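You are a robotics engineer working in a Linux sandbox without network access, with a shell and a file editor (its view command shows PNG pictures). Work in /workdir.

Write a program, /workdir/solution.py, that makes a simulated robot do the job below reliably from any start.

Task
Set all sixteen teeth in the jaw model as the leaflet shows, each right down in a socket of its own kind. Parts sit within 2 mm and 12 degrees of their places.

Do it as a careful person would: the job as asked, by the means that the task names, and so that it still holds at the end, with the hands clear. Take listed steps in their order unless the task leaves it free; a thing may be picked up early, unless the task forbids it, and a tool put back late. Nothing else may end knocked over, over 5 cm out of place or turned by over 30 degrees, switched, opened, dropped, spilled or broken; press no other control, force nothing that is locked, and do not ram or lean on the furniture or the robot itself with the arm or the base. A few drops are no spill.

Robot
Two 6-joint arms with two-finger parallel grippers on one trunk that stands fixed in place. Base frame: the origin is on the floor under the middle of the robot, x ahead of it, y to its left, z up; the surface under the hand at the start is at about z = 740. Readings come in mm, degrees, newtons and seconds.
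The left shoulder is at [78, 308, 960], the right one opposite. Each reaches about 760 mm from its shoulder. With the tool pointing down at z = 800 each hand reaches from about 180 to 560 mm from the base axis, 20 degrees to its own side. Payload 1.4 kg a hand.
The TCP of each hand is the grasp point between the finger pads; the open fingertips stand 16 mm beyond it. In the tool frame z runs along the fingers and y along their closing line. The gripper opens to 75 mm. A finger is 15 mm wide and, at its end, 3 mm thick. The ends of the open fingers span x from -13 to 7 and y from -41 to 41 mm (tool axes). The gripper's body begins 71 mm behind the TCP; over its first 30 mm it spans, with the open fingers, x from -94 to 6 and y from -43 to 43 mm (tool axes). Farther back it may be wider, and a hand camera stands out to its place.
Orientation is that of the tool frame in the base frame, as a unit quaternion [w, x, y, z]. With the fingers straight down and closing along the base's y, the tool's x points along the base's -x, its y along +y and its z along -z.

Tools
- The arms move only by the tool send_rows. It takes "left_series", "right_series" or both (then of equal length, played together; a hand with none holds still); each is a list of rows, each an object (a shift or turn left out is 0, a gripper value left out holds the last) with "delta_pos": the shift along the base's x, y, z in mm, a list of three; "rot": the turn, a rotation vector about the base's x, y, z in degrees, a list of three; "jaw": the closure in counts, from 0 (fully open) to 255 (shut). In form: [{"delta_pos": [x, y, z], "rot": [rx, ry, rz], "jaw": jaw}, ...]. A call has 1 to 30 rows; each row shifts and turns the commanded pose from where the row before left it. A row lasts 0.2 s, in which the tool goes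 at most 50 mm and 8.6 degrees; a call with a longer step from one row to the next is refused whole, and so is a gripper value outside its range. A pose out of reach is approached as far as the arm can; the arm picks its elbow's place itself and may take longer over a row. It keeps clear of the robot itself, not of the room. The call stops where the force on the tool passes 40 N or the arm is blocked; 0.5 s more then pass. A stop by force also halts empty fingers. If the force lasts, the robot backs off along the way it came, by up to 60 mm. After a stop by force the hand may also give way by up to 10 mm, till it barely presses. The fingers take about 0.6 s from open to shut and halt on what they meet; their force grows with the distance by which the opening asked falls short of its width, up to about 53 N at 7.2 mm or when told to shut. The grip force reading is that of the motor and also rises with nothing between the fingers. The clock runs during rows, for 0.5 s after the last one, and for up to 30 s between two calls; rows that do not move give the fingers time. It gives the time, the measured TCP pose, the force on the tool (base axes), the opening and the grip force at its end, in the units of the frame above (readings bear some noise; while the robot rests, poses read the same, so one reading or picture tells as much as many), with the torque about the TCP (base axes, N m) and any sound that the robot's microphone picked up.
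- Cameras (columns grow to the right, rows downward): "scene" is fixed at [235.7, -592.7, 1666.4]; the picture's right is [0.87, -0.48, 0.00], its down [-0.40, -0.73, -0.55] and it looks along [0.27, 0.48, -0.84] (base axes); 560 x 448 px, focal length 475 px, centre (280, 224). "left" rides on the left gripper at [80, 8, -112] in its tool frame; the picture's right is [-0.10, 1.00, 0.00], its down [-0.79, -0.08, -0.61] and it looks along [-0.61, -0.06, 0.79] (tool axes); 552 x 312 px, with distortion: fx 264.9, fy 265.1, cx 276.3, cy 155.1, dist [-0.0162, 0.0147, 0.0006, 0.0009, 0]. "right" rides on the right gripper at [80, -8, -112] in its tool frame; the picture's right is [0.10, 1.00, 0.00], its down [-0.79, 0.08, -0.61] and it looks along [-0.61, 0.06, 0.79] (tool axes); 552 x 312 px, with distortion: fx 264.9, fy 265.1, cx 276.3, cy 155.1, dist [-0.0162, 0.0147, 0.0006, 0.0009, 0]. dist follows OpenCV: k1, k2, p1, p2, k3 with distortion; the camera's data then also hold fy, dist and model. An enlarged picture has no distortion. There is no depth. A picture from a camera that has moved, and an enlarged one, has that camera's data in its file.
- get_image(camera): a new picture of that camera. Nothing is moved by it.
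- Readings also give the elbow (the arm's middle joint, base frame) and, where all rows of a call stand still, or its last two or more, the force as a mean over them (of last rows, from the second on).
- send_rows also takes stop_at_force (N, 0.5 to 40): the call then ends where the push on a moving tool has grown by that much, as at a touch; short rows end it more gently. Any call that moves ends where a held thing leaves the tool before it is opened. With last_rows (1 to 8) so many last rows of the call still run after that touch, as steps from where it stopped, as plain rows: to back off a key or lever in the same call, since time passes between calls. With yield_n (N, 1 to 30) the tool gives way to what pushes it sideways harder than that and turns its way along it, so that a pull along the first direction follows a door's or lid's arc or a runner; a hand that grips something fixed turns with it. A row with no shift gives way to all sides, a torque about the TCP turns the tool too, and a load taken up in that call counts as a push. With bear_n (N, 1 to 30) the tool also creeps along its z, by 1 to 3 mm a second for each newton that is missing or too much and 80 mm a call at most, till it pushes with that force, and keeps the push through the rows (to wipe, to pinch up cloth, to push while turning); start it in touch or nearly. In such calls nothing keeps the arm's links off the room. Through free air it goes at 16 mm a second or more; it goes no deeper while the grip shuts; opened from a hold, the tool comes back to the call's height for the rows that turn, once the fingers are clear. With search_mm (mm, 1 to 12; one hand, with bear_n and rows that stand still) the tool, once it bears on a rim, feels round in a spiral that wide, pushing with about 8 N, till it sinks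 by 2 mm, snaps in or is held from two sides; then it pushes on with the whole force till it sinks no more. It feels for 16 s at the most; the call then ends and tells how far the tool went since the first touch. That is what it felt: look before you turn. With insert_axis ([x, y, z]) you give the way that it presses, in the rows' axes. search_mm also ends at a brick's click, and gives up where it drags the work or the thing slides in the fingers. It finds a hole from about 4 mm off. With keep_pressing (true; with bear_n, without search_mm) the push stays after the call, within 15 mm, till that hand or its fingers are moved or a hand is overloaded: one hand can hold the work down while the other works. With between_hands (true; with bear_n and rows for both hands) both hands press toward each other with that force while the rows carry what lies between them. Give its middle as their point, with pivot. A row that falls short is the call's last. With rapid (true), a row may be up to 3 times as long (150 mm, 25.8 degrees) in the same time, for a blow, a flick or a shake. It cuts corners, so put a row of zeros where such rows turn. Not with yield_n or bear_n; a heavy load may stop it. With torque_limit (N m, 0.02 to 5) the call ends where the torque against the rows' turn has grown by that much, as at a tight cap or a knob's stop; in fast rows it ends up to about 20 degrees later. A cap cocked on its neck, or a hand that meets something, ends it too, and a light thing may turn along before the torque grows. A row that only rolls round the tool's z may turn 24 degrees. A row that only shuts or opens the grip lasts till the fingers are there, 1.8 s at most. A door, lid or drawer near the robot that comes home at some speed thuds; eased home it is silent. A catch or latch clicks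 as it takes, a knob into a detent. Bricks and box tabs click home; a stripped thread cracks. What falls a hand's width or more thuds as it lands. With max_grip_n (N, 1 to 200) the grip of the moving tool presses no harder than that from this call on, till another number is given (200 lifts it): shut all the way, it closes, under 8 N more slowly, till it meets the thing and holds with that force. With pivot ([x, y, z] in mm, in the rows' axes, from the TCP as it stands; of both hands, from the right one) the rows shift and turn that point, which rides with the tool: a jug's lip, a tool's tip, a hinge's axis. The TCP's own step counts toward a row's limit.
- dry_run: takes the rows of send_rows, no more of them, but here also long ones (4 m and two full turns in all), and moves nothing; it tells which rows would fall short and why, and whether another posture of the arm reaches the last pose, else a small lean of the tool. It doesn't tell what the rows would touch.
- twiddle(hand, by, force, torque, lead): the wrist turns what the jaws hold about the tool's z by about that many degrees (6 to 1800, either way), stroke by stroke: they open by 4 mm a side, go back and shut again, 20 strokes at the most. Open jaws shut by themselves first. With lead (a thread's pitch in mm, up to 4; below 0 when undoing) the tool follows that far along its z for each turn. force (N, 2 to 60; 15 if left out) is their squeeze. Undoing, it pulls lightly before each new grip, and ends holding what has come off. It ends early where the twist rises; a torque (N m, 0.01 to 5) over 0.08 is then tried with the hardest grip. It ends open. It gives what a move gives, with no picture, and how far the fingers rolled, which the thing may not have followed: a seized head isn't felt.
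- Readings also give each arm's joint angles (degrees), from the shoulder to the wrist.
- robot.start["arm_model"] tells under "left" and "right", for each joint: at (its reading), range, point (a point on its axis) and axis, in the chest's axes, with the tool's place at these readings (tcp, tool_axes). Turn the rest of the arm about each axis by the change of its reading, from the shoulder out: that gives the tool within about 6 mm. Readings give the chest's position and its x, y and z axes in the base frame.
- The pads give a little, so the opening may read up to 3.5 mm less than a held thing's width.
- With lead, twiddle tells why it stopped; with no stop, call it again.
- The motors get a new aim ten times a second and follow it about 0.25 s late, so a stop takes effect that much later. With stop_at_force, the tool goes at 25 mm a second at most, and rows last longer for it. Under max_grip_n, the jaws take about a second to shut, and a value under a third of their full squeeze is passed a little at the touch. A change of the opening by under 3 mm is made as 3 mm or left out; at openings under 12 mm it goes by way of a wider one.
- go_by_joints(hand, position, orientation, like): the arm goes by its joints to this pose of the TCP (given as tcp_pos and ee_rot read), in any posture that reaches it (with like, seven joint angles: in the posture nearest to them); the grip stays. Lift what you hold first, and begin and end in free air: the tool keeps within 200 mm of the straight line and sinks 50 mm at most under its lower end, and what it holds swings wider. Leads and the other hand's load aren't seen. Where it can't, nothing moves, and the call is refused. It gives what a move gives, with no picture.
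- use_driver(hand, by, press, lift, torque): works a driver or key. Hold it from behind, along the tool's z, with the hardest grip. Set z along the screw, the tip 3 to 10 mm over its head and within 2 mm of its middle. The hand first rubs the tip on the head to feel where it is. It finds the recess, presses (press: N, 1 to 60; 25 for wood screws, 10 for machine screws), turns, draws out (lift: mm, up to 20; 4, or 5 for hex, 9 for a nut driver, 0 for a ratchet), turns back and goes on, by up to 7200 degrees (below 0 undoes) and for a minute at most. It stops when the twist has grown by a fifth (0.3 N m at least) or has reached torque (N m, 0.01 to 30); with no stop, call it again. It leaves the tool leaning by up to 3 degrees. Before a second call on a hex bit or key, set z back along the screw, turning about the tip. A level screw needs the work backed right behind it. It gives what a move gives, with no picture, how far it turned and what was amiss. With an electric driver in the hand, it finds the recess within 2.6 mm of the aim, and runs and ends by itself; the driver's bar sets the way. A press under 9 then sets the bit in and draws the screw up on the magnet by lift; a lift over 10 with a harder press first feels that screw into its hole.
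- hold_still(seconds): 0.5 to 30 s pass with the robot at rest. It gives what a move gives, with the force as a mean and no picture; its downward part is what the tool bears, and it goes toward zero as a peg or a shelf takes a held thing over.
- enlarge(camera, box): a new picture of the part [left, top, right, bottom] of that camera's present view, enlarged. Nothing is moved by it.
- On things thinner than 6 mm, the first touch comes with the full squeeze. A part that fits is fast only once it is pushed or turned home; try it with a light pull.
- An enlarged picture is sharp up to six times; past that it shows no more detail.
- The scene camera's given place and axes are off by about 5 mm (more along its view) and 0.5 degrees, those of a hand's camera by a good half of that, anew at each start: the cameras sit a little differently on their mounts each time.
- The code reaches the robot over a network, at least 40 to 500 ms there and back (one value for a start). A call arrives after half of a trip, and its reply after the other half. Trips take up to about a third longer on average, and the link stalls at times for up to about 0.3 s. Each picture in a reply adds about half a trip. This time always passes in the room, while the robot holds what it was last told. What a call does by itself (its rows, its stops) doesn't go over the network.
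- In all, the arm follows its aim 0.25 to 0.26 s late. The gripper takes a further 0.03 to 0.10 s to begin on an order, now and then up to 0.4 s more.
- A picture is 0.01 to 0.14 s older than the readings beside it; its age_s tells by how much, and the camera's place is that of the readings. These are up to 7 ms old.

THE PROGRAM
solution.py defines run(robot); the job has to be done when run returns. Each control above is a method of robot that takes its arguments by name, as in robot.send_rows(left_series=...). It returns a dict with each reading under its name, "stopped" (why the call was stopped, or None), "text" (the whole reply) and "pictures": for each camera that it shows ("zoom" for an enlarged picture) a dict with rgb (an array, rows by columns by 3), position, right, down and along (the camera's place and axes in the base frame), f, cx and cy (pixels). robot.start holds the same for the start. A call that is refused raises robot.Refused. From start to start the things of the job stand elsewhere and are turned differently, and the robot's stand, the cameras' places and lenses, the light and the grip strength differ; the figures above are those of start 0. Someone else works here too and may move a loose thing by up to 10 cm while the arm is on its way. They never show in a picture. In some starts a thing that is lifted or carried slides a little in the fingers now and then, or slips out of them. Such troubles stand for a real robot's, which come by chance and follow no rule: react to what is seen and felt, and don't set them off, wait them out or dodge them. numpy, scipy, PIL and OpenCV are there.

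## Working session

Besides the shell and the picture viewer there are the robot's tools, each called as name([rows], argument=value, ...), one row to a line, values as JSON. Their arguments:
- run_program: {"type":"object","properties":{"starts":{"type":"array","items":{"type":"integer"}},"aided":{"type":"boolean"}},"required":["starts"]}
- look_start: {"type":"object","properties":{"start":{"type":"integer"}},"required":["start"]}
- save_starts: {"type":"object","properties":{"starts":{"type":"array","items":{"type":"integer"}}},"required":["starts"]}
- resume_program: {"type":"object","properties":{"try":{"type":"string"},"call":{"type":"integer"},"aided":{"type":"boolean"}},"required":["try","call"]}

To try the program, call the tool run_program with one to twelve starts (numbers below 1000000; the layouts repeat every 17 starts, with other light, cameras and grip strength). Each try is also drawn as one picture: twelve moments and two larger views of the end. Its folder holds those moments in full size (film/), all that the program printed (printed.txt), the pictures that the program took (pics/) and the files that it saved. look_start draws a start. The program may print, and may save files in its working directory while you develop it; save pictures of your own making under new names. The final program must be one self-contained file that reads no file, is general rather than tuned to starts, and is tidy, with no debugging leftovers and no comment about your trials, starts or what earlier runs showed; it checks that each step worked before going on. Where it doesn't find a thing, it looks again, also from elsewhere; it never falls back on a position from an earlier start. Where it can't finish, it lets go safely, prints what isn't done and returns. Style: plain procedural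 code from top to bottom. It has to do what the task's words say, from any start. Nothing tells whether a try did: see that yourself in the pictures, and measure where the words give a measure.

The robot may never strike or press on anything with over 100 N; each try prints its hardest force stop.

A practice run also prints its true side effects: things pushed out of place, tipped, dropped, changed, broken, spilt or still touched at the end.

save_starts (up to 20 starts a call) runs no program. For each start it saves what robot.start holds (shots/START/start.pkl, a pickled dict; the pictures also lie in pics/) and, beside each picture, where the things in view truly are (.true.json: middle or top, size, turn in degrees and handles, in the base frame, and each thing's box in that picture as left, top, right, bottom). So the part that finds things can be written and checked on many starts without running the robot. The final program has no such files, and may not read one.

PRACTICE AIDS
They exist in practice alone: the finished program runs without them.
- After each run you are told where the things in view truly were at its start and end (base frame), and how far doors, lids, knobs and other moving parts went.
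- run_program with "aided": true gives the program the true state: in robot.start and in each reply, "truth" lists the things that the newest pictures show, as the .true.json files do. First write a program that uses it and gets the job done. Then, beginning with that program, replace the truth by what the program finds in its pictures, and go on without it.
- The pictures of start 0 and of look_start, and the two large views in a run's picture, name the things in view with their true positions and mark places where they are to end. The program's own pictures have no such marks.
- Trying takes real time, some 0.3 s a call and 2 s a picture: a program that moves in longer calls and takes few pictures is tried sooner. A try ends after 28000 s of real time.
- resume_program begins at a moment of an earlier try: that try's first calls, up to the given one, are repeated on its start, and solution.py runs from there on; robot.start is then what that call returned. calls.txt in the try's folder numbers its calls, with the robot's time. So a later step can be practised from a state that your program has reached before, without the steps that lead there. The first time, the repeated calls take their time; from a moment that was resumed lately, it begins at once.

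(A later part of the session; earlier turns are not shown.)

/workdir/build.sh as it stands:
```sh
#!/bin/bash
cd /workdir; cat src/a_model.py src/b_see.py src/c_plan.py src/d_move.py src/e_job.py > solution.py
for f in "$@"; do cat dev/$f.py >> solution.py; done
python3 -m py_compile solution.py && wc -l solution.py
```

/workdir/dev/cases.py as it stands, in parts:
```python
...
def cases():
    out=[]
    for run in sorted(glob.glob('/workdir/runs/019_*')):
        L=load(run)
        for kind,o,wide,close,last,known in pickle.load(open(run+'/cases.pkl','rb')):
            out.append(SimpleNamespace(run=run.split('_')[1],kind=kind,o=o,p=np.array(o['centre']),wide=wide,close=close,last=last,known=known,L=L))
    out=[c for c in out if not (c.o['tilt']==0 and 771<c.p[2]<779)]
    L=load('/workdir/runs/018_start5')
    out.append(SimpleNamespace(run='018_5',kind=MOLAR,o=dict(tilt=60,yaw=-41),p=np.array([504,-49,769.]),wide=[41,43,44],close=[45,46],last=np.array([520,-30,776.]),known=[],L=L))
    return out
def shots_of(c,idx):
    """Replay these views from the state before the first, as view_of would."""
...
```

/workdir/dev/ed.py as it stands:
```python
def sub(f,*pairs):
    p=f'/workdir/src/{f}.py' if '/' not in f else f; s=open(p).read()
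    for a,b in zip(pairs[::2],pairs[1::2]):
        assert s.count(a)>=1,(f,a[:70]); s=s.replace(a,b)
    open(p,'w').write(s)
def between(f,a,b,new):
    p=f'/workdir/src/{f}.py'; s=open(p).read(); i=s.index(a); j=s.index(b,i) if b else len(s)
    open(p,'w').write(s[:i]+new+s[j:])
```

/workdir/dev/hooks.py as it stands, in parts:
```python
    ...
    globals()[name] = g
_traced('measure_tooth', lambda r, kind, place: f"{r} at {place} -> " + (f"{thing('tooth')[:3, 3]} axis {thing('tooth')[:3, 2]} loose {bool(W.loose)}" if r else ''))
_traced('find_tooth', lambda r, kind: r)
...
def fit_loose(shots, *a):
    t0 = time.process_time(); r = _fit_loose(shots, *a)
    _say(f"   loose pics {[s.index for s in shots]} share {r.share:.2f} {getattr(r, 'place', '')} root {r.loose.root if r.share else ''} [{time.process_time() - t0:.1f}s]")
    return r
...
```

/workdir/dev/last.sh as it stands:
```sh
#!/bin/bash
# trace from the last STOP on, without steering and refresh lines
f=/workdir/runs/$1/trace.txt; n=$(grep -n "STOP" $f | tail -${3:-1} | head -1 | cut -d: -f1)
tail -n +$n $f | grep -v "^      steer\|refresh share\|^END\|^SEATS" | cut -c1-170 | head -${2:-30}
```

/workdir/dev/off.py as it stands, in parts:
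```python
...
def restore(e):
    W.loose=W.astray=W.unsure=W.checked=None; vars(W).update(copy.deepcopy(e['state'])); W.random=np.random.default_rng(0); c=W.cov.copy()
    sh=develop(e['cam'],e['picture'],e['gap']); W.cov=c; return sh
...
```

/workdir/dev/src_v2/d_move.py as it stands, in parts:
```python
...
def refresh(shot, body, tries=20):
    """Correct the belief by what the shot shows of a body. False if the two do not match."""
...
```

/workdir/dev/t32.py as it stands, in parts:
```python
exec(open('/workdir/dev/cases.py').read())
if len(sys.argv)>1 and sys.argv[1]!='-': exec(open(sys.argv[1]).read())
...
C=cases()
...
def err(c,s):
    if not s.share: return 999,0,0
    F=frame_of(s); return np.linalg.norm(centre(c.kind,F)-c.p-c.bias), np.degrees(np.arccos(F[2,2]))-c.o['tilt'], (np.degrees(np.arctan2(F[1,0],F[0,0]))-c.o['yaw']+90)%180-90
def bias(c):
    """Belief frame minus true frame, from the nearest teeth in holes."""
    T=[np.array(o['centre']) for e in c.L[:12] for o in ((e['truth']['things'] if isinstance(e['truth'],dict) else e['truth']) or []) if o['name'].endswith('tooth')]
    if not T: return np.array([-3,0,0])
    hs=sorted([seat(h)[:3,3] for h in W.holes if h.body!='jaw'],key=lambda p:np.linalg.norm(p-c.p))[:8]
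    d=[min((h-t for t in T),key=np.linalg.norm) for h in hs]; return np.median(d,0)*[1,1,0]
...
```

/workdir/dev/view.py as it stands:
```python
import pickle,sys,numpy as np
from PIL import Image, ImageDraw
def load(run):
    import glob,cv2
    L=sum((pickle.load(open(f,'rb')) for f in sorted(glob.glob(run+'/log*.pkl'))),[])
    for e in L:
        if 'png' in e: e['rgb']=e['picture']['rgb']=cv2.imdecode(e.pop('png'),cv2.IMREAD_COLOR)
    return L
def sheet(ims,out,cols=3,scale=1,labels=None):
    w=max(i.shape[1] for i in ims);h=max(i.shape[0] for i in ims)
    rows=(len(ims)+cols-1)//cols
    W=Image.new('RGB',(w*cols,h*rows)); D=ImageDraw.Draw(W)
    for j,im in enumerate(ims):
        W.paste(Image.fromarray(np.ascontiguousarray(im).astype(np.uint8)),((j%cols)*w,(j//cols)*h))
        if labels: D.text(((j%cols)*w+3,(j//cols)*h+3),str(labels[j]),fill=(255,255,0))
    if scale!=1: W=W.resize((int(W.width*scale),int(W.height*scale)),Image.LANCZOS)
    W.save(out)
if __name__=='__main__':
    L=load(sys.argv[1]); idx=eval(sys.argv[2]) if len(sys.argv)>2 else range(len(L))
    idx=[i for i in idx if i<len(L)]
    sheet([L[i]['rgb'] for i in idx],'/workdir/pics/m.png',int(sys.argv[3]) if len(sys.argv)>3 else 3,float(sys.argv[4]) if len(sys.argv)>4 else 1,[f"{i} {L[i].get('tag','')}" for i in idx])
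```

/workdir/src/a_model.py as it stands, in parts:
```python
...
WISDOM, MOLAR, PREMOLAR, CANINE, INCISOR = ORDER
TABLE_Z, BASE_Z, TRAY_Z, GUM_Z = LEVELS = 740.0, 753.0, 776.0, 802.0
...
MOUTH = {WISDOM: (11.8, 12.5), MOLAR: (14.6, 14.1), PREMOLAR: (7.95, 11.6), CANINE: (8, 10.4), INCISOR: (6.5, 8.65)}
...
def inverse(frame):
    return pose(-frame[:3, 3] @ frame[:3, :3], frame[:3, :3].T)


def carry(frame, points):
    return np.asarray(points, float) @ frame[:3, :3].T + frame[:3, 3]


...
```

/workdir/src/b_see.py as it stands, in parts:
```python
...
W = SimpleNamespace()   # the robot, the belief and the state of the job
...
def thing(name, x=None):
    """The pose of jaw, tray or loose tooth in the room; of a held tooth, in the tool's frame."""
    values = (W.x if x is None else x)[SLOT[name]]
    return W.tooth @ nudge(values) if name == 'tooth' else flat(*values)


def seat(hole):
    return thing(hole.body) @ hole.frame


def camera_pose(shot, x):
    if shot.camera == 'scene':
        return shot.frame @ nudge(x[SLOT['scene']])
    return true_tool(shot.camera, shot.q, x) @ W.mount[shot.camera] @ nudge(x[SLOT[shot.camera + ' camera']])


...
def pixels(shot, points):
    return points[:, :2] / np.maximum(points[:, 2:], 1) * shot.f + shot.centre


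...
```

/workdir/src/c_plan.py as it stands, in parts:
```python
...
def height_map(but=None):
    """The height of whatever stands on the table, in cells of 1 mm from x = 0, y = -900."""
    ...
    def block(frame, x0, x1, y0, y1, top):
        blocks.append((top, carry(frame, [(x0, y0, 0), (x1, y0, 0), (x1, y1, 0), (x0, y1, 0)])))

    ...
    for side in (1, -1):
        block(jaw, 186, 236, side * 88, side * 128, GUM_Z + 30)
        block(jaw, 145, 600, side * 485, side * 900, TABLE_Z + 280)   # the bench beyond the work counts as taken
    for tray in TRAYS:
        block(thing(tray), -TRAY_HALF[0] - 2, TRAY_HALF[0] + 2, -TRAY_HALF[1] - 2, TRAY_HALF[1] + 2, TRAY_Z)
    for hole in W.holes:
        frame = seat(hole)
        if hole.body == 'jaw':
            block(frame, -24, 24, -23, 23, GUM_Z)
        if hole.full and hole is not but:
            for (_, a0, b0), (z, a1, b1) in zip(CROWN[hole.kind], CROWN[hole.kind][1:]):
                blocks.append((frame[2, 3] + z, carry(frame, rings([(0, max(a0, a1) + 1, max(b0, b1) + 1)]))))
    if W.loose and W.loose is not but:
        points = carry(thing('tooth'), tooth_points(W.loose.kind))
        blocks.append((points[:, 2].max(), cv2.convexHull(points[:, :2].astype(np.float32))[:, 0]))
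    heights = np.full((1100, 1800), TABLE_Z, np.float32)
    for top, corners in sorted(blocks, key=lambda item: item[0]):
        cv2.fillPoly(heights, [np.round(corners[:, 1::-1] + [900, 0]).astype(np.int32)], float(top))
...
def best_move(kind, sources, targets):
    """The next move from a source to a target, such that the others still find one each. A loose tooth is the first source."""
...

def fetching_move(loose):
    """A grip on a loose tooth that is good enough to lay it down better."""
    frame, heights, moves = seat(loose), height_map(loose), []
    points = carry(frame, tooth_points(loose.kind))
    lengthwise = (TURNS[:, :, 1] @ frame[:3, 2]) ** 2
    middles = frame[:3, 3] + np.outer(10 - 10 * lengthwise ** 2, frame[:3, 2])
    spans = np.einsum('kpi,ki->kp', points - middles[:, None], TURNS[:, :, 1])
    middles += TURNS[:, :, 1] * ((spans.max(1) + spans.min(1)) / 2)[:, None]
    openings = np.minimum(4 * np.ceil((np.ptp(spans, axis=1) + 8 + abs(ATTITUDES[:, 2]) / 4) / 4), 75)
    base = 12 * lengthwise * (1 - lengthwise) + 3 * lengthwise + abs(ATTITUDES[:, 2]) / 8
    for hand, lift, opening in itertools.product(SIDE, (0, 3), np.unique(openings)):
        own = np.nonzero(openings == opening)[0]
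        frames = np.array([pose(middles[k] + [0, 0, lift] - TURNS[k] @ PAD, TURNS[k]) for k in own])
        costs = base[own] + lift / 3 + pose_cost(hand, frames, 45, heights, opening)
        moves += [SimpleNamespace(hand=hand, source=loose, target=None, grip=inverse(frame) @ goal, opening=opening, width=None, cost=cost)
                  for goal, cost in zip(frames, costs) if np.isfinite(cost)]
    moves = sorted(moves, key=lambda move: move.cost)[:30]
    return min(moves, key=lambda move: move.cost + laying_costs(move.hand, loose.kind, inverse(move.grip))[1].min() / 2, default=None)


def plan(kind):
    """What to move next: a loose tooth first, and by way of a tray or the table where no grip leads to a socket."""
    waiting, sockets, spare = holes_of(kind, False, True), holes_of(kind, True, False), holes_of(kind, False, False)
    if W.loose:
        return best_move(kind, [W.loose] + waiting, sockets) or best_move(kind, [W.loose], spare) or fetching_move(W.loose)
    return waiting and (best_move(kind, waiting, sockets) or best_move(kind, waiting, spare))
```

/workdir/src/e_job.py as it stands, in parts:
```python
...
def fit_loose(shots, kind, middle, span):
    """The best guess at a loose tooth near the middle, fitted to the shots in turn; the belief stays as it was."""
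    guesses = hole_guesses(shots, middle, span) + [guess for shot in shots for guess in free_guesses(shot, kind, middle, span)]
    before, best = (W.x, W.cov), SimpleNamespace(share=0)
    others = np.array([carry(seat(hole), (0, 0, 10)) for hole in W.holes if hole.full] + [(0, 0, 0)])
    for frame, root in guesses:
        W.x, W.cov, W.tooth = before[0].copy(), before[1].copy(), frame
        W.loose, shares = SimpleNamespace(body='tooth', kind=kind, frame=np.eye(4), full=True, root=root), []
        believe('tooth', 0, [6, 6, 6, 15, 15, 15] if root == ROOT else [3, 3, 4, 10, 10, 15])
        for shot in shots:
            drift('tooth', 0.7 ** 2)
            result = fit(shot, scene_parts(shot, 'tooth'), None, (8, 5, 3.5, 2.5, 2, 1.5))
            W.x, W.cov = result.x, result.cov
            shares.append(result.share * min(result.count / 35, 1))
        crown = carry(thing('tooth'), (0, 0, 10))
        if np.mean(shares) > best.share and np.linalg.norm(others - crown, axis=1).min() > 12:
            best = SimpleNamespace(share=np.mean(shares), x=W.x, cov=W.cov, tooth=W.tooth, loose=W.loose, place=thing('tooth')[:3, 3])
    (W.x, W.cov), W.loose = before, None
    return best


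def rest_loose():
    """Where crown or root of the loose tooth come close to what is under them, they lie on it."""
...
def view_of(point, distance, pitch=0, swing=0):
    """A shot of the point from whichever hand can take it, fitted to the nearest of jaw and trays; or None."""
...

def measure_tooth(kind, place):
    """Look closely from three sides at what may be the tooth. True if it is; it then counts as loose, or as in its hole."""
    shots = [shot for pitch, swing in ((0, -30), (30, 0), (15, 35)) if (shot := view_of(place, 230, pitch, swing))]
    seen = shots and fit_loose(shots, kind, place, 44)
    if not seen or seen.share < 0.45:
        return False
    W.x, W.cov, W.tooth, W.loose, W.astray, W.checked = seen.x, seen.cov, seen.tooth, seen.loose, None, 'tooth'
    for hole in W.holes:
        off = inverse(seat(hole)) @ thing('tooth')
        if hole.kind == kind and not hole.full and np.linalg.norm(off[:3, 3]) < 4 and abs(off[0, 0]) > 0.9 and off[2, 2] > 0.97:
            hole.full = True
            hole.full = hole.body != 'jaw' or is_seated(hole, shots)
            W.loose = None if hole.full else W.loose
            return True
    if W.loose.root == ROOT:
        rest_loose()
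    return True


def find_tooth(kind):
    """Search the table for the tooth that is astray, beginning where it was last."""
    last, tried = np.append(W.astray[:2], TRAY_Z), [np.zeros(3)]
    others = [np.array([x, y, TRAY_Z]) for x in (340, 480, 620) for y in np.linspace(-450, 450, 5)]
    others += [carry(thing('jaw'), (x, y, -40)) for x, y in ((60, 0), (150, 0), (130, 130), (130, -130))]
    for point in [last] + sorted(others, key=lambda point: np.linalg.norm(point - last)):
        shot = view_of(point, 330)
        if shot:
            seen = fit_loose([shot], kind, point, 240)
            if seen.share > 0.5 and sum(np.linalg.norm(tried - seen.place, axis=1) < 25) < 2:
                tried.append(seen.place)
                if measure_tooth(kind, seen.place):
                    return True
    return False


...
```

```bash
cd /workdir && cat > dev/t35.py <<'E'
exec(open('/workdir/dev/off.py').read())
ims=[];lab=[]
for run,idx in eval(sys.argv[1]):
    L=load('/workdir/runs/'+run)
    for i in idx:
        sh=restore(L[i]); im=L[i]['rgb'].copy()
        if len(sys.argv)>2:
            refresh(sh,'jaw',4); H=height_map(); cam=inverse(camera_pose(sh,W.x))
            for lev,z,col in ((GUM_Z,BASE_Z,(255,255,0)),(GUM_Z,GUM_Z,(0,255,0)),(BASE_Z,BASE_Z,(255,0,0))):
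                for cn in cv2.findContours((H>=lev).astype(np.uint8),cv2.RETR_LIST,cv2.CHAIN_APPROX_NONE)[0]:
                    p=np.column_stack([cn[::4,0,1],cn[::4,0,0]-900,np.full(len(cn[::4]),z)])
                    for u in pixels(sh,carry(cam,p)).astype(int):
                        if 0<=u[0]<552 and 0<=u[1]<312: im[u[1],u[0]]=col
        ims.append(im[:230]); lab.append(f'{run} {i}')
sheet(ims,'/workdir/pics/m.png',3,1,lab)
E
python3 dev/t35.py "[('020_start5',[139,140,141]),('020_start11',[55,56,57]),('020_start2',[35,36,37])]" 1
```

```text
(no output)
```

View /workdir/pics/m.png

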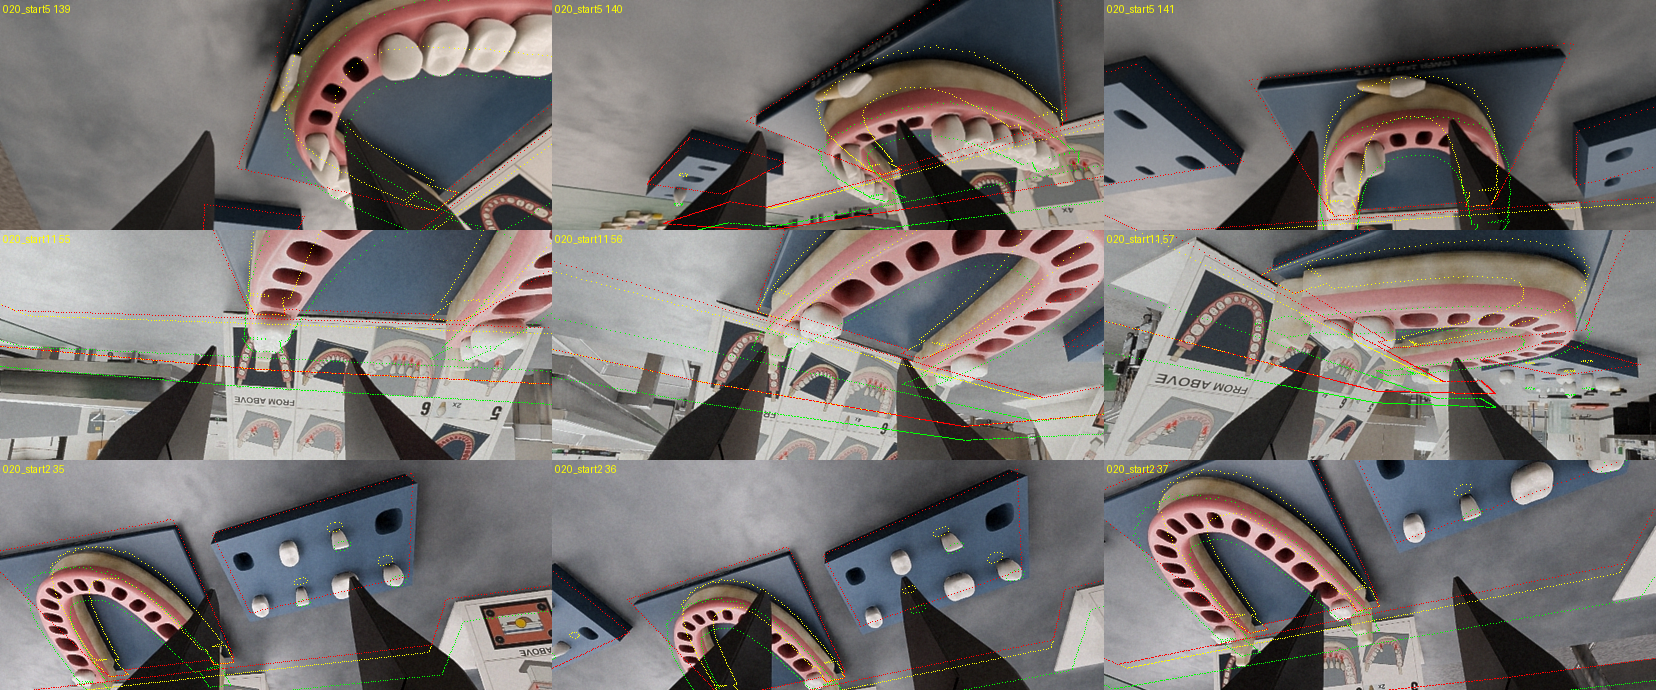

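```bash
cd /workdir && python3 - <<'E'
exec(open('/workdir/dev/ed.py').read())
sub('c_plan', "            block(frame, -24, 24, -23, 23, GUM_Z)\n", "            a, b = np.add(MOUTH[hole.kind], 9)\n            block(frame, -a, a, -b, b, GUM_Z)\n",
'''def fetching_move(loose):
    """A grip on a loose tooth that is good enough to lay it down better."""
    frame, heights, moves = seat(loose), height_map(loose), []
''', '''def fetching_move(loose, brush):
    """A grip on a loose tooth that is good enough to lay it down better. The fingers may come so many mm closer to walls."""
    frame, heights, moves = seat(loose), cv2.erode(height_map(loose), np.ones((2 * brush + 1,) * 2)), []
''',
"        return best_move(kind, [W.loose] + waiting, sockets) or best_move(kind, [W.loose], spare) or fetching_move(W.loose)\n",
"""        return (best_move(kind, [W.loose] + waiting, sockets) or best_move(kind, [W.loose], spare)
                or fetching_move(W.loose, 0) or fetching_move(W.loose, 3))
""")
sub('e_job', "def measure_tooth(kind, place):", "def measure_tooth(kind, place, first):",
"""    shots = [shot for pitch, swing in ((0, -30), (30, 0), (15, 35)) if (shot := view_of(place, 230, pitch, swing))]
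    seen = shots and fit_loose(shots, kind, place, 44)
    if not seen or seen.share < 0.45:
""", """    shots = [first] + [shot for pitch, swing in ((0, -30), (30, 0), (15, 35)) if (shot := view_of(place, 230, pitch, swing))]
    seen = fit_loose(shots, kind, place, 44)
    if seen.share < 0.5:
""",
"measure_tooth(kind, seen.place)", "measure_tooth(kind, seen.place, shot)",
"for x in (340, 480, 620) for y in np.linspace(-450, 450, 5)]", "for x in (290, 400, 510, 620) for y in np.linspace(-480, 480, 6)]",
"""        crown = carry(thing('tooth'), (0, 0, 10))
        if np.mean(shares) > best.share and""", """        crown, share = carry(thing('tooth'), (0, 0, 10)), np.mean(sorted(shares)[-3:])
        if share > best.share and""", "share=np.mean(shares), x=W.x", "share=share, x=W.x")
sub('/workdir/dev/hooks.py', "lambda r, kind, place: f", "lambda r, kind, place, first: f")
E
cat > dev/t36.py <<'E'
exec(open('/workdir/dev/t32.py').read().split("def job")[0])
def job(n):
    c=C[n]; t0=time.time()
    w=[i for i in c.wide if (s:=fit_loose(shots_of(c,[i]),c.kind,c.p,36)).share>0.5][:1]
    sh=shots_of(c,w+c.close); c.bias=bias(c); s=fit_loose(sh,c.kind,c.p+[5,-5,3],36); e=err(c,s); how='unseen'; m=None
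    if s.share>0.5:
        W.x, W.cov, W.tooth, W.loose = s.x, s.cov, s.tooth, s.loose; rest_loose()
        m=plan(c.kind); how='none' if not m else 'fetch' if not m.target else m.target.body[:3]
    return how,f"{n:2d} {c.kind[:3]} t{c.o['tilt']:3d} {c.p} w{len(w)} {s.share:.2f} d {e[0]:.1f} tilt {e[1]:.0f} {how} {m.cost if m else 0:.1f}",e
with Pool(2) as p: R=p.map(job,range(len(C)),1)
for h,t,e in R:
    if h in('unseen','none') or e[0]>5 or abs(e[1])>8: print(t)
import collections; print(collections.Counter(r[0] for r in R))
print(sorted(float(t.split()[-1]) for h,t,e in R if h=='jaw'))
print(sorted(float(t.split()[-1]) for h,t,e in R if h=='tra'))
print(sorted(float(t.split()[-1]) for h,t,e in R if h=='fetch'))
E
python3 - <<'E'
exec(open('/workdir/dev/ed.py').read())
sub('/workdir/dev/cases.py', "    return out\ndef shots_of", """    out.append(SimpleNamespace(run='020_5',kind=INCISOR,o=dict(tilt=84,yaw=180),p=np.array([471,31,764.]),wide=[138],close=[139,140,141],last=np.array([520,-30,776.]),known=[],L=load('/workdir/runs/020_start5')))
    return out
def shots_of""")
E
OMP_NUM_THREADS=1 timeout 575 python3 dev/t36.py
```

```text
23 pre t 80 [645. 231. 748.] w0 0.34 d 4.9 tilt -1 unseen 0.0
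47 wis t 79 [753. -28. 750.] w0 0.36 d 14.0 tilt -48 unseen 0.0
49 can t 86 [485. 166. 766.] w1 0.98 d 6.8 tilt -2 fetch 0.0
65 pre t 80 [ 697. -159.  748.] w1 0.86 d 5.3 tilt -1 fetch 1.4
69 mol t 60 [504. -49. 769.] w1 0.81 d 8.4 tilt 15 jaw 7.7
70 inc t 84 [471.  31. 764.] w1 0.85 d 8.9 tilt -0 fetch 4.6
Counter({'fetch': 38, 'jaw': 31, 'unseen': 2})
[0.5, 0.5, 0.5, 0.6, 0.7, 1.1, 1.2, 1.5, 2.3, 2.4, 3.2, 3.2, 3.2, 3.3, 4.3, 4.4, 4.5, 4.7, 5.0, 5.2, 5.6, 5.8, 6.2, 7.7, 12.4, 14.8, 14.9, 15.5, 16.0, 22.0, 27.7]
[]
[0.0, 0.0, 0.0, 0.0, 0.1, 0.1, 0.2, 0.2, 0.2, 0.2, 0.2, 0.2, 0.3, 0.4, 1.0, 1.1, 1.2, 1.4, 1.5, 2.6, 2.9, 3.0, 3.2, 3.2, 3.3, 3.3, 3.4, 3.5, 3.7, 3.8, 4.1, 4.2, 4.4, 4.6, 4.8, 5.6, 9.7, 20.8]
```

```bash
cd /workdir && ./build.sh hooks e5 e7
```

```text
1527 solution.py
```

run_program(starts=[5,2,11,3,7,12])

```text
start 5: the program ran to its end; ended at 906 s after 466 calls; force stops 0; side effects: none; picture: runs/021_start5/film.png
truly, at the start (base frame, mm): incisor tooth middle [496.0, -308.0, 776.0], turned -81.0 degrees; incisor tooth middle [521.0, 378.0, 776.0], turned -63.0 degrees; incisor tooth middle [606.0, 355.0, 776.0], turned -63.0 degrees; incisor tooth middle [552.0, -241.0, 776.0], turned -81.0 degrees; canine tooth middle [554.0, 459.0, 778.0], turned -63.0 degrees; canine tooth middle [505.0, -365.0, 778.0], turned -81.0 degrees; premolar tooth middle [547.0, 326.0, 774.0], turned -63.0 degrees; premolar tooth middle [478.0, -194.0, 774.0], turned -81.0 degrees; premolar tooth middle [561.0, -298.0, 774.0], turned -81.0 degrees; premolar tooth middle [632.0, 303.0, 774.0], turned -63.0 degrees; molar tooth middle [495.0, 429.0, 773.0], turned -63.0 degrees; molar tooth middle [570.0, -355.0, 773.0], turned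 -81.0 degrees; molar tooth middle [487.0, -251.0, 773.0], turned -81.0 degrees; molar tooth middle [580.0, 407.0, 773.0], turned -63.0 degrees; wisdom tooth middle [543.0, -183.0, 772.0], turned -81.0 degrees; wisdom tooth middle [573.0, 274.0, 772.0], turned -63.0 degrees
truly, at the end (base frame, mm): incisor tooth middle [496.0, -308.0, 776.0], turned -81.0 degrees; incisor tooth middle [521.0, 378.0, 776.0], turned -63.0 degrees; incisor tooth middle [606.0, 355.0, 776.0], turned -63.0 degrees; incisor tooth middle [552.0, -241.0, 776.0], turned -81.0 degrees; canine tooth middle [554.0, 459.0, 778.0], turned -63.0 degrees; canine tooth middle [505.0, -365.0, 778.0], turned -81.0 degrees; premolar tooth middle [450.0, 227.0, 750.0], turned -32.0 degrees; premolar tooth middle [478.0, -194.0, 774.0], turned -81.0 degrees; premolar tooth middle [561.0, -23.0, 800.0], turned -17.0 degrees; premolar tooth middle [555.0, 118.0, 800.0], turned 22.0 degrees; molar tooth middle [584.0, 129.0, 799.0], turned 18.0 degrees; molar tooth middle [590.0, -30.0, 800.0], turned -103.0 degrees; molar tooth middle [627.0, -38.0, 799.0], turned -11.0 degrees; molar tooth middle [619.0, 139.0, 799.0], turned 16.0 degrees; wisdom tooth middle [660.0, -44.0, 798.0], turned -10.0 degrees; wisdom tooth middle [651.0, 148.0, 798.0], turned 17.0 degrees
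molar: the tooth slipped from the fingers
molar: the jaw does not look as expected
molar: the tooth slipped from the fingers
premolar: the tooth slipped from the fingers
premolar: the tooth does not look as expected
premolar: the tooth does not look as expected
premolar: the tooth does not look as expected
premolar: the tooth does not look as expected
premolar: the tooth does not look as expected
premolar: the tooth does not look as expected
premolar: the tooth does not look as expected
premolar: the tooth does not look as expected
Not set: 2 x premolar, 2 x canine, 4 x incisor

start 2: the program ran to its end; ended at 785 s after 382 calls; force stops 0; side effects: none; picture: runs/021_start2/film.png
truly, at the start (base frame, mm): incisor tooth middle [474.0, -309.0, 776.0], turned -80.0 degrees; incisor tooth middle [503.0, 351.0, 776.0], turned -79.0 degrees; incisor tooth middle [579.0, 306.0, 776.0], turned -79.0 degrees; incisor tooth middle [528.0, -240.0, 776.0], turned -79.0 degrees; canine tooth middle [557.0, 420.0, 778.0], turned -79.0 degrees; canine tooth middle [484.0, -366.0, 778.0], turned -79.0 degrees; premolar tooth middle [514.0, 294.0, 774.0], turned -79.0 degrees; premolar tooth middle [453.0, -195.0, 774.0], turned -79.0 degrees; premolar tooth middle [539.0, -297.0, 774.0], turned -79.0 degrees; premolar tooth middle [589.0, 249.0, 774.0], turned -79.0 degrees; molar tooth middle [492.0, 408.0, 773.0], turned -79.0 degrees; molar tooth middle [549.0, -354.0, 773.0], turned -79.0 degrees; molar tooth middle [463.0, -252.0, 773.0], turned -79.0 degrees; molar tooth middle [568.0, 363.0, 773.0], turned -79.0 degrees; wisdom tooth middle [518.0, -183.0, 772.0], turned -79.0 degrees; wisdom tooth middle [524.0, 237.0, 772.0], turned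 -79.0 degrees
truly, at the end (base frame, mm): incisor tooth middle [474.0, -309.0, 776.0], turned -80.0 degrees; incisor tooth middle [503.0, 351.0, 776.0], turned -79.0 degrees; incisor tooth middle [579.0, 306.0, 776.0], turned -79.0 degrees; incisor tooth middle [528.0, -240.0, 776.0], turned -80.0 degrees; canine tooth middle [557.0, 420.0, 778.0], turned -79.0 degrees; canine tooth middle [484.0, -366.0, 778.0], turned -80.0 degrees; premolar tooth middle [514.0, 294.0, 774.0], turned -79.0 degrees; premolar tooth middle [453.0, -195.0, 774.0], turned -80.0 degrees; premolar tooth middle [539.0, -297.0, 774.0], turned -80.0 degrees; premolar tooth middle [589.0, 249.0, 774.0], turned -79.0 degrees; molar tooth middle [642.0, 128.0, 799.0], turned -162.0 degrees; molar tooth middle [618.0, -43.0, 799.0], turned 169.0 degrees; molar tooth middle [654.0, -49.0, 799.0], turned -12.0 degrees; molar tooth middle [317.0, 105.0, 753.0], turned 50.0 degrees; wisdom tooth middle [687.0, -55.0, 798.0], turned -9.0 degrees; wisdom tooth middle [674.0, 137.0, 798.0], turned 16.0 degrees
molar: the tooth slipped from the fingers
molar: the tooth slipped from the fingers
molar: the tooth is not right down in its socket
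molar: the tooth does not look as expected
molar: the tooth does not look as expected
molar: the tooth does not look as expected
molar: the tooth does not look as expected
molar: the tooth slipped from the fingers
Not set: 1 x molar, 4 x premolar, 2 x canine, 4 x incisor

start 11: the program ran to its end; ended at 1246 s after 669 calls; force stops 0; side effects: none; picture: runs/021_start11/film.png
truly, at the start (base frame, mm): incisor tooth middle [459.0, -216.0, 776.0], turned -66.0 degrees; incisor tooth middle [363.0, 407.0, 776.0], turned -42.0 degrees; incisor tooth middle [450.0, 417.0, 776.0], turned -42.0 degrees; incisor tooth middle [495.0, -136.0, 776.0], turned -66.0 degrees; canine tooth middle [365.0, 495.0, 778.0], turned -42.0 degrees; canine tooth middle [482.0, -269.0, 778.0], turned -66.0 degrees; premolar tooth middle [406.0, 368.0, 774.0], turned -42.0 degrees; premolar tooth middle [411.0, -111.0, 774.0], turned -66.0 degrees; premolar tooth middle [519.0, -189.0, 774.0], turned -66.0 degrees; premolar tooth middle [493.0, 378.0, 774.0], turned -42.0 degrees; molar tooth middle [320.0, 446.0, 773.0], turned -42.0 degrees; molar tooth middle [543.0, -242.0, 773.0], turned -66.0 degrees; molar tooth middle [435.0, -163.0, 773.0], turned -66.0 degrees; molar tooth middle [407.0, 456.0, 773.0], turned -42.0 degrees; wisdom tooth middle [471.0, -83.0, 772.0], turned -66.0 degrees; wisdom tooth middle [449.0, 329.0, 772.0], turned -42.0 degrees
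truly, at the end (base frame, mm): incisor tooth middle [482.0, 149.0, 802.0], turned 76.0 degrees; incisor tooth middle [480.0, 128.0, 802.0], turned -86.0 degrees; incisor tooth middle [484.0, 107.0, 802.0], turned -71.0 degrees; incisor tooth middle [494.0, 89.0, 802.0], turned -54.0 degrees; canine tooth middle [512.0, 74.0, 804.0], turned -27.0 degrees; canine tooth middle [493.0, 169.0, 804.0], turned -131.0 degrees; premolar tooth middle [511.0, 186.0, 800.0], turned 37.0 degrees; premolar tooth middle [535.0, 66.0, 800.0], turned -16.0 degrees; premolar tooth middle [558.0, 61.0, 800.0], turned -9.0 degrees; premolar tooth middle [531.0, 199.0, 800.0], turned 30.0 degrees; molar tooth middle [558.0, 213.0, 799.0], turned 26.0 degrees; molar tooth middle [589.0, 57.0, 799.0], turned -5.0 degrees; molar tooth middle [626.0, 56.0, 799.0], turned -3.0 degrees; molar tooth middle [591.0, 229.0, 799.0], turned 24.0 degrees; wisdom tooth middle [622.0, 243.0, 798.0], turned 24.0 degrees; wisdom tooth middle [659.0, 54.0, 798.0], turned -1.0 degrees
wisdom tooth: the tooth slipped from the fingers
molar: the tooth slipped from the fingers
molar: the tooth slipped from the fingers
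canine: the tooth slipped from the fingers
incisor: the tooth slipped from the fingers
All sixteen teeth are set.

start 3: the program ran to its end; ended at 1518 s after 617 calls; force stops 0; side effects: none; picture: runs/021_start3/film.png
truly, at the start (base frame, mm): incisor tooth middle [341.0, -401.0, 776.0], turned -116.0 degrees; incisor tooth middle [545.0, 179.0, 776.0], turned -72.0 degrees; incisor tooth middle [625.0, 143.0, 776.0], turned -72.0 degrees; incisor tooth middle [426.0, -378.0, 776.0], turned -116.0 degrees; canine tooth middle [590.0, 254.0, 778.0], turned -72.0 degrees; canine tooth middle [316.0, -453.0, 778.0], turned -116.0 degrees; premolar tooth middle [563.0, 123.0, 774.0], turned -72.0 degrees; premolar tooth middle [392.0, -297.0, 774.0], turned -116.0 degrees; premolar tooth middle [401.0, -430.0, 774.0], turned -116.0 degrees; premolar tooth middle [643.0, 88.0, 774.0], turned -72.0 degrees; molar tooth middle [527.0, 234.0, 773.0], turned -72.0 degrees; molar tooth middle [375.0, -482.0, 773.0], turned -116.0 degrees; molar tooth middle [367.0, -349.0, 773.0], turned -116.0 degrees; molar tooth middle [608.0, 199.0, 773.0], turned -72.0 degrees; wisdom tooth middle [452.0, -326.0, 772.0], turned -116.0 degrees; wisdom tooth middle [580.0, 68.0, 772.0], turned -72.0 degrees
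truly, at the end (base frame, mm): incisor tooth middle [341.0, -401.0, 776.0], turned -116.0 degrees; incisor tooth middle [545.0, 179.0, 776.0], turned -72.0 degrees; incisor tooth middle [625.0, 143.0, 776.0], turned -72.0 degrees; incisor tooth middle [426.0, -378.0, 776.0], turned -116.0 degrees; canine tooth middle [590.0, 254.0, 778.0], turned -72.0 degrees; canine tooth middle [315.0, -453.0, 778.0], turned -116.0 degrees; premolar tooth middle [329.0, 101.0, 748.0], turned 8.0 degrees; premolar tooth middle [392.0, -297.0, 774.0], turned -116.0 degrees; premolar tooth middle [534.0, -197.0, 800.0], turned 146.0 degrees; premolar tooth middle [643.0, 88.0, 774.0], turned -72.0 degrees; molar tooth middle [635.0, -57.0, 799.0], turned -1.0 degrees; molar tooth middle [593.0, -229.0, 799.0], turned -28.0 degrees; molar tooth middle [561.0, -212.0, 800.0], turned 61.0 degrees; molar tooth middle [598.0, -58.0, 799.0], turned -179.0 degrees; wisdom tooth middle [623.0, -244.0, 798.0], turned 154.0 degrees; wisdom tooth middle [668.0, -58.0, 798.0], turned 179.0 degrees
wisdom tooth: the tooth slipped from the fingers
molar: the tooth slipped from the fingers
molar: the tray 1 does not look as expected
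molar: the tooth slipped from the fingers
molar: the tooth slipped from the fingers
premolar: the tooth slipped from the fingers
premolar: the jaw does not look as expected
premolar: the jaw does not look as expected
premolar: the jaw does not look as expected
premolar: the jaw does not look as expected
Stopped: the jaw is not to be found
Not set: 3 x premolar, 2 x canine, 4 x incisor

start 7: the program ran to its end; ended at 1335 s after 666 calls; force stops 0; side effects: none; picture: runs/021_start7/film.png
truly, at the start (base frame, mm): incisor tooth middle [438.0, -206.0, 776.0], turned -88.0 degrees; incisor tooth middle [424.0, 443.0, 776.0], turned -41.0 degrees; incisor tooth middle [511.0, 454.0, 776.0], turned -41.0 degrees; incisor tooth middle [503.0, -146.0, 776.0], turned -88.0 degrees; canine tooth middle [424.0, 531.0, 778.0], turned -41.0 degrees; canine tooth middle [440.0, -264.0, 778.0], turned -88.0 degrees; premolar tooth middle [467.0, 404.0, 774.0], turned -41.0 degrees; premolar tooth middle [435.0, -90.0, 774.0], turned -88.0 degrees; premolar tooth middle [504.0, -204.0, 774.0], turned -88.0 degrees; premolar tooth middle [555.0, 416.0, 774.0], turned -41.0 degrees; molar tooth middle [380.0, 481.0, 773.0], turned -41.0 degrees; molar tooth middle [506.0, -262.0, 773.0], turned -88.0 degrees; molar tooth middle [437.0, -148.0, 773.0], turned -88.0 degrees; molar tooth middle [467.0, 492.0, 773.0], turned -41.0 degrees; wisdom tooth middle [501.0, -88.0, 772.0], turned -88.0 degrees; wisdom tooth middle [511.0, 366.0, 772.0], turned -41.0 degrees
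truly, at the end (base frame, mm): incisor tooth middle [473.0, 153.0, 802.0], turned -102.0 degrees; incisor tooth middle [477.0, 111.0, 802.0], turned -69.0 degrees; incisor tooth middle [487.0, 93.0, 802.0], turned -51.0 degrees; incisor tooth middle [472.0, 132.0, 802.0], turned -84.0 degrees; canine tooth middle [506.0, 79.0, 804.0], turned -23.0 degrees; canine tooth middle [483.0, 173.0, 804.0], turned -129.0 degrees; premolar tooth middle [552.0, 68.0, 800.0], turned -7.0 degrees; premolar tooth middle [520.0, 205.0, 800.0], turned -147.0 degrees; premolar tooth middle [529.0, 72.0, 800.0], turned 168.0 degrees; premolar tooth middle [501.0, 190.0, 800.0], turned 40.0 degrees; molar tooth middle [579.0, 237.0, 799.0], turned 26.0 degrees; molar tooth middle [620.0, 65.0, 799.0], turned -180.0 degrees; molar tooth middle [583.0, 66.0, 799.0], turned -2.0 degrees; molar tooth middle [546.0, 221.0, 799.0], turned 29.0 degrees; wisdom tooth middle [609.0, 252.0, 798.0], turned 26.0 degrees; wisdom tooth middle [653.0, 66.0, 798.0], turned 1.0 degrees
molar: the tooth slipped from the fingers
molar: the tooth slipped from the fingers
premolar: the tooth slipped from the fingers
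premolar: the tooth slipped from the fingers
premolar: the tooth slipped from the fingers
premolar: the tooth slipped from the fingers
canine: the tooth slipped from the fingers
incisor: the tooth slipped from the fingers
All sixteen teeth are set.

start 12: the program ran to its end; ended at 545 s after 243 calls; force stops 0; side effects: none; picture: runs/021_start12/film.png
truly, at the start (base frame, mm): incisor tooth middle [430.0, -304.0, 776.0], turned -105.0 degrees; incisor tooth middle [514.0, 291.0, 776.0], turned -94.0 degrees; incisor tooth middle [576.0, 228.0, 776.0], turned -94.0 degrees; incisor tooth middle [508.0, -265.0, 776.0], turned -105.0 degrees; canine tooth middle [585.0, 344.0, 778.0], turned -94.0 degrees; canine tooth middle [415.0, -361.0, 778.0], turned -105.0 degrees; premolar tooth middle [510.0, 233.0, 774.0], turned -94.0 degrees; premolar tooth middle [459.0, -192.0, 774.0], turned -105.0 degrees; premolar tooth middle [494.0, -321.0, 774.0], turned -105.0 degrees; premolar tooth middle [572.0, 170.0, 774.0], turned -94.0 degrees; molar tooth middle [519.0, 349.0, 773.0], turned -94.0 degrees; molar tooth middle [479.0, -377.0, 773.0], turned -105.0 degrees; molar tooth middle [444.0, -248.0, 773.0], turned -105.0 degrees; molar tooth middle [580.0, 286.0, 773.0], turned -94.0 degrees; wisdom tooth middle [523.0, -209.0, 772.0], turned -105.0 degrees; wisdom tooth middle [506.0, 175.0, 772.0], turned -94.0 degrees
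truly, at the end (base frame, mm): incisor tooth middle [430.0, -304.0, 776.0], turned -105.0 degrees; incisor tooth middle [514.0, 291.0, 776.0], turned -94.0 degrees; incisor tooth middle [576.0, 228.0, 776.0], turned -94.0 degrees; incisor tooth middle [508.0, -265.0, 776.0], turned -105.0 degrees; canine tooth middle [585.0, 344.0, 778.0], turned -94.0 degrees; canine tooth middle [415.0, -361.0, 778.0], turned -105.0 degrees; premolar tooth middle [510.0, 233.0, 774.0], turned -94.0 degrees; premolar tooth middle [459.0, -192.0, 774.0], turned -105.0 degrees; premolar tooth middle [494.0, -321.0, 774.0], turned -105.0 degrees; premolar tooth middle [572.0, 170.0, 774.0], turned -94.0 degrees; molar tooth middle [519.0, 349.0, 773.0], turned -94.0 degrees; molar tooth middle [479.0, -377.0, 773.0], turned -105.0 degrees; molar tooth middle [444.0, -248.0, 773.0], turned -105.0 degrees; molar tooth middle [580.0, 286.0, 773.0], turned -94.0 degrees; wisdom tooth middle [654.0, -104.0, 798.0], turned 165.0 degrees; wisdom tooth middle [507.0, 134.0, 759.0], turned -77.0 degrees
wisdom tooth: the tooth slipped from the fingers
wisdom tooth: the tooth slipped from the fingers
wisdom tooth: the tooth does not look as expected
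wisdom tooth: the tooth does not look as expected
wisdom tooth: the tooth does not look as expected
wisdom tooth: the tooth does not look as expected
wisdom tooth: the tooth does not look as expected
wisdom tooth: the tooth does not look as expected
wisdom tooth: the tooth does not look as expected
Not set: 1 x wisdom tooth, 4 x molar, 4 x premolar, 2 x canine, 4 x incisor
```

```bash
cd /workdir && echo == 5; dev/last.sh 021_start5 14; echo == 12; dev/last.sh 021_start12 14;  echo == 2; dev/last.sh 021_start2 200 2 | grep -v "BACK_OFF\|PLAN\|FIND_TOOTH\|loose pics" | head -40
```

```text
== 5
   STOP stopped in row 1: the held thing left the tool time: 595.9 left_tcp_pos: [481.9, 160.0, 950.8] left_ee_rot: [0.085, -0.033, 0.996, 0.015] left_wrist_force: [-0.6,
  TROUBLE in insert: the tooth slipped from the fingers (call 343)
  BACK_OFF [0.0s call 344] 
   loose pics [93] share 0.97 [444.39 237.64 750.79] root 27.7 [1.2s]
   loose pics [93, 94, 95, 96] share 0.93 [446.16 238.31 749.59] root 27.7 [4.9s]
  MEASURE_TOOTH [5.3s call 353] True at [444.39 237.64 750.79] -> [445.74 238.1  750.49] axis [0.52 0.83 0.18] loose True
  FIND_TOOTH [6.6s call 353] True
  PLAN [0.5s call 353] 
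PICK call 353 t 613.5 left loose(root 27.7) -> jaw#3:pre grip rot [ 83.03  87.88 -51.76] open 31 cost 58.2 seat [445.74 238.1  750.49] axis [0.52 0.83 0.18] -> [529.21 11
  BACK_OFF [0.0s call 358] 
   loose pics [98] share 0.95 [445.88 238.14 749.48] root 27.7 [1.2s]
   loose pics [98, 99, 100, 101] share 0.91 [445.76 238.24 750.35] root 27.7 [5.6s]
  MEASURE_TOOTH [6.0s call 367] True at [445.88 238.14 749.48] -> [445.65 238.2  750.61] axis [0.52 0.83 0.19] loose True
  FIND_TOOTH [7.3s call 367] True
== 12
   STOP stopped in row 1: the held thing left the tool time: 266.2 left_tcp_pos: [500.1, 113.1, 921.1] left_ee_rot: [0.233, 0.097, 0.967, 0.031] left_wrist_force: [-1.0, 
  TROUBLE in insert: the tooth slipped from the fingers (call 129)
  BACK_OFF [0.0s call 130] 
   loose pics [41] share 0.76 [513.03 131.22 752.8 ] root 27.7 [1.3s]
   loose pics [41, 42, 43, 44] share 0.55 [509.38 132.68 760.07] root 27.7 [5.1s]
  MEASURE_TOOTH [5.4s call 139] True at [513.03 131.22 752.8 ] -> [508.91 132.51 760.9 ] axis [ 0.75 -0.25  0.61] loose True
  FIND_TOOTH [6.7s call 139] True
  PLAN [0.5s call 139] 
PICK call 139 t 284.6 left loose(root 27.7) -> None grip rot [124.52  12.85 -22.19] open 56 cost 4.7 seat [508.91 132.51 760.9 ] axis [ 0.75 -0.25  0.61] -> None
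  BACK_OFF [0.0s call 146] 
   loose pics [47] share 0.78 [513.78 128.96 751.67] root 27.7 [1.6s]
   loose pics [47, 48, 49, 50] share 0.63 [509.96 133.23 759.49] root 27.7 [5.0s]
  MEASURE_TOOTH [5.3s call 155] True at [513.78 128.96 751.67] -> [509.3  133.   760.67] axis [ 0.76 -0.25  0.6 ] loose True
  FIND_TOOTH [7.0s call 155] True
== 2
   STOP stopped in row 1: the held thing left the tool time: 310.9 left_tcp_pos: [168.8, 498.9, 1009.3] left_ee_rot: [0.0, -0.502, 0.865, -0.001] left_wrist_force: [0.3, 
  TROUBLE in insert: the tooth slipped from the fingers (call 165)
  MEASURE_TOOTH [3.8s call 175] True at [541.57 -69.47 767.68] -> [540.57 -69.08 768.65] axis [-0.12 -0.95  0.28] loose True
PICK call 175 t 328.7 right loose(root 27.7) -> jaw#13:mol grip rot [-149.8     4.01   91.8 ] open 41 cost 3.8 seat [540.57 -69.08 768.65] axis [-0.12 -0.95  0.28] -> [61
   pic 60 see_held share 0.29/117 att  held moved [-0.   -0.03 -0.  ] x [-0. -0. -0. -0. -0.  0.]
  PLACE cost [0.5] at [0. 0. 4.] rot [0. 0. 0.] gap 34.6
   pic 62 see_held share 0.44/117 att  held moved [ 1.21 -0.   -1.07] x [ 1.11 -0.04 -0.99 -0.04 -1.62  0.09]
  INSERT [0.3s call 199] jaw#13:mol
  CHECK_SEAT [0.5s call 207] jaw#13:mol False
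  MEASURE_TOOTH [3.7s call 217] True at [616.53 -44.12 803.29] -> [623.73 -47.42 815.8 ] axis [-0.97  0.04  0.24] loose True
PICK call 217 t 405.5 left loose(root 27.7) -> jaw#5:mol grip rot [ 122.05 -120.65   21.27] open 44 cost 16.5 seat [623.73 -47.42 815.8 ] axis [-0.97  0.04  0.24] -> [606
  MEASURE_TOOTH [3.8s call 234] True at [616.78 -44.45 803.47] -> [623.63 -47.36 816.01] axis [-0.96 -0.05  0.27] loose True
PICK call 234 t 454.5 left loose(root 27.7) -> jaw#5:mol grip rot [ 122.05 -120.65   21.27] open 44 cost 11.7 seat [623.63 -47.36 816.01] axis [-0.96 -0.05  0.27] -> [606
  MEASURE_TOOTH [3.5s call 251] True at [617.16 -45.19 804.27] -> [615.52 -44.88 806.14] axis [0.23 0.01 0.97] loose True
PICK call 251 t 502.9 right loose(root 0) -> jaw#14:mol grip rot [  0. 120.   0.] open 41 cost 1.8 seat [615.52 -44.88 806.14] axis [0.23 0.01 0.97] -> [653.17 -53.34 802
  MEASURE_TOOTH [4.2s call 267] True at [617.59 -45.54 804.09] -> [625.21 -47.05 816.23] axis [-0.95 -0.12  0.29] loose True
PICK call 267 t 533.3 left loose(root 27.7) -> jaw#5:mol grip rot [ 124.19 -121.65  -25.86] open 44 cost 10.7 seat [625.21 -47.05 816.23] axis [-0.95 -0.12  0.29] -> [607
  MEASURE_TOOTH [4.4s call 286] True at [618.27 -44.46 804.58] -> [616.22 -45.57 807.95] axis [ 0.09 -0.02  1.  ] loose True
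PICK call 286 t 586.8 left loose(root 0) -> jaw#13:mol grip rot [  0. 129.   0.] open 41 cost 1.3 seat [616.22 -45.57 807.95] axis [ 0.09 -0.02  1.  ] -> [617.94 -45.41 8
   pic 95 see_held share 0.69/112 att  held moved [-0.02  0.04  0.02] x [-0.  0.  0.  0. -0. -0.]
  PLACE cost [0.51] at [0. 0. 4.] rot [0. 0. 0.] gap 31.0
   pic 97 see_held share 0.61/111 att  held moved [ 0.17 -0.16 -0.35] x [ 0.12 -0.12 -0.24 -0.95 -0.96  0.09]
  INSERT [0.4s call 310] jaw#13:mol
  CHECK_SEAT [0.0s call 311] jaw#13:mol True
PICK call 311 t 637.5 right tray 2#25:mol -> jaw#14:mol grip rot [  0. 135.   0.] open 41 cost 1.4 seat [ 462.24 -255.11  776.26] axis [0. 0. 1.] -> [654.08 -52.63 802.32
   pic 101 see_held share 0.74/111 att  held moved [0.49 0.41 2.12] x [ 0.53  0.35  2.    1.38 -0.86 -0.11]
  PLACE cost [1.92] at [0. 0. 4.] rot [0. 0. 8.] gap 30.0
   pic 103 see_held share 0.46/111 att  held moved [0.13 0.12 1.43] x [ 0.2   0.1   1.24  0.49  1.16 -0.1 ]
  INSERT [0.4s call 336] jaw#14:mol
  CHECK_SEAT [0.0s call 337] jaw#14:mol True
WILL DROP after 28
PICK call 337 t 685.6 left tray 1#21:mol -> jaw#5:mol grip rot [  0. 150.   0.] open 41 cost 0.9 seat [568.39 361.16 776.24] axis [0. 0. 1.] -> [607.93 113.45 802.29]
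   pic 107 see_held share 0.81/107 att  held moved [-0.23  0.06  0.24] x [-0.18  0.07  0.24  1.06 -1.    0.17]
  PLACE cost [0.59] at [0. 0. 4.] rot [0. 0. 0.] gap 30.0
   STOP stopped in row 1: the held thing left the tool time: 720.5 left_tcp_pos: [524.1, 160.7, 946.8] left_ee_rot: [0.179, 0.032, 0.983, 0.025] left_wrist_force: [1.8, -
  TROUBLE in insert: the tooth slipped from the fingers (call 354)
  MEASURE_TOOTH [6.0s call 364] True at [562.36 179.19 754.06] -> [561.25 180.71 755.36] axis [0.95 0.09 0.29] loose True
PICK call 364 t 740.0 left loose(root 27.7) -> None grip rot [-26.08  93.77   9.08] open 44 cost 2.3 seat [561.25 180.71 755.36] axis [0.95 0.09 0.29] -> None
  LAY_DOWN [0.1s call 380] [325.   100.   760.07]
```

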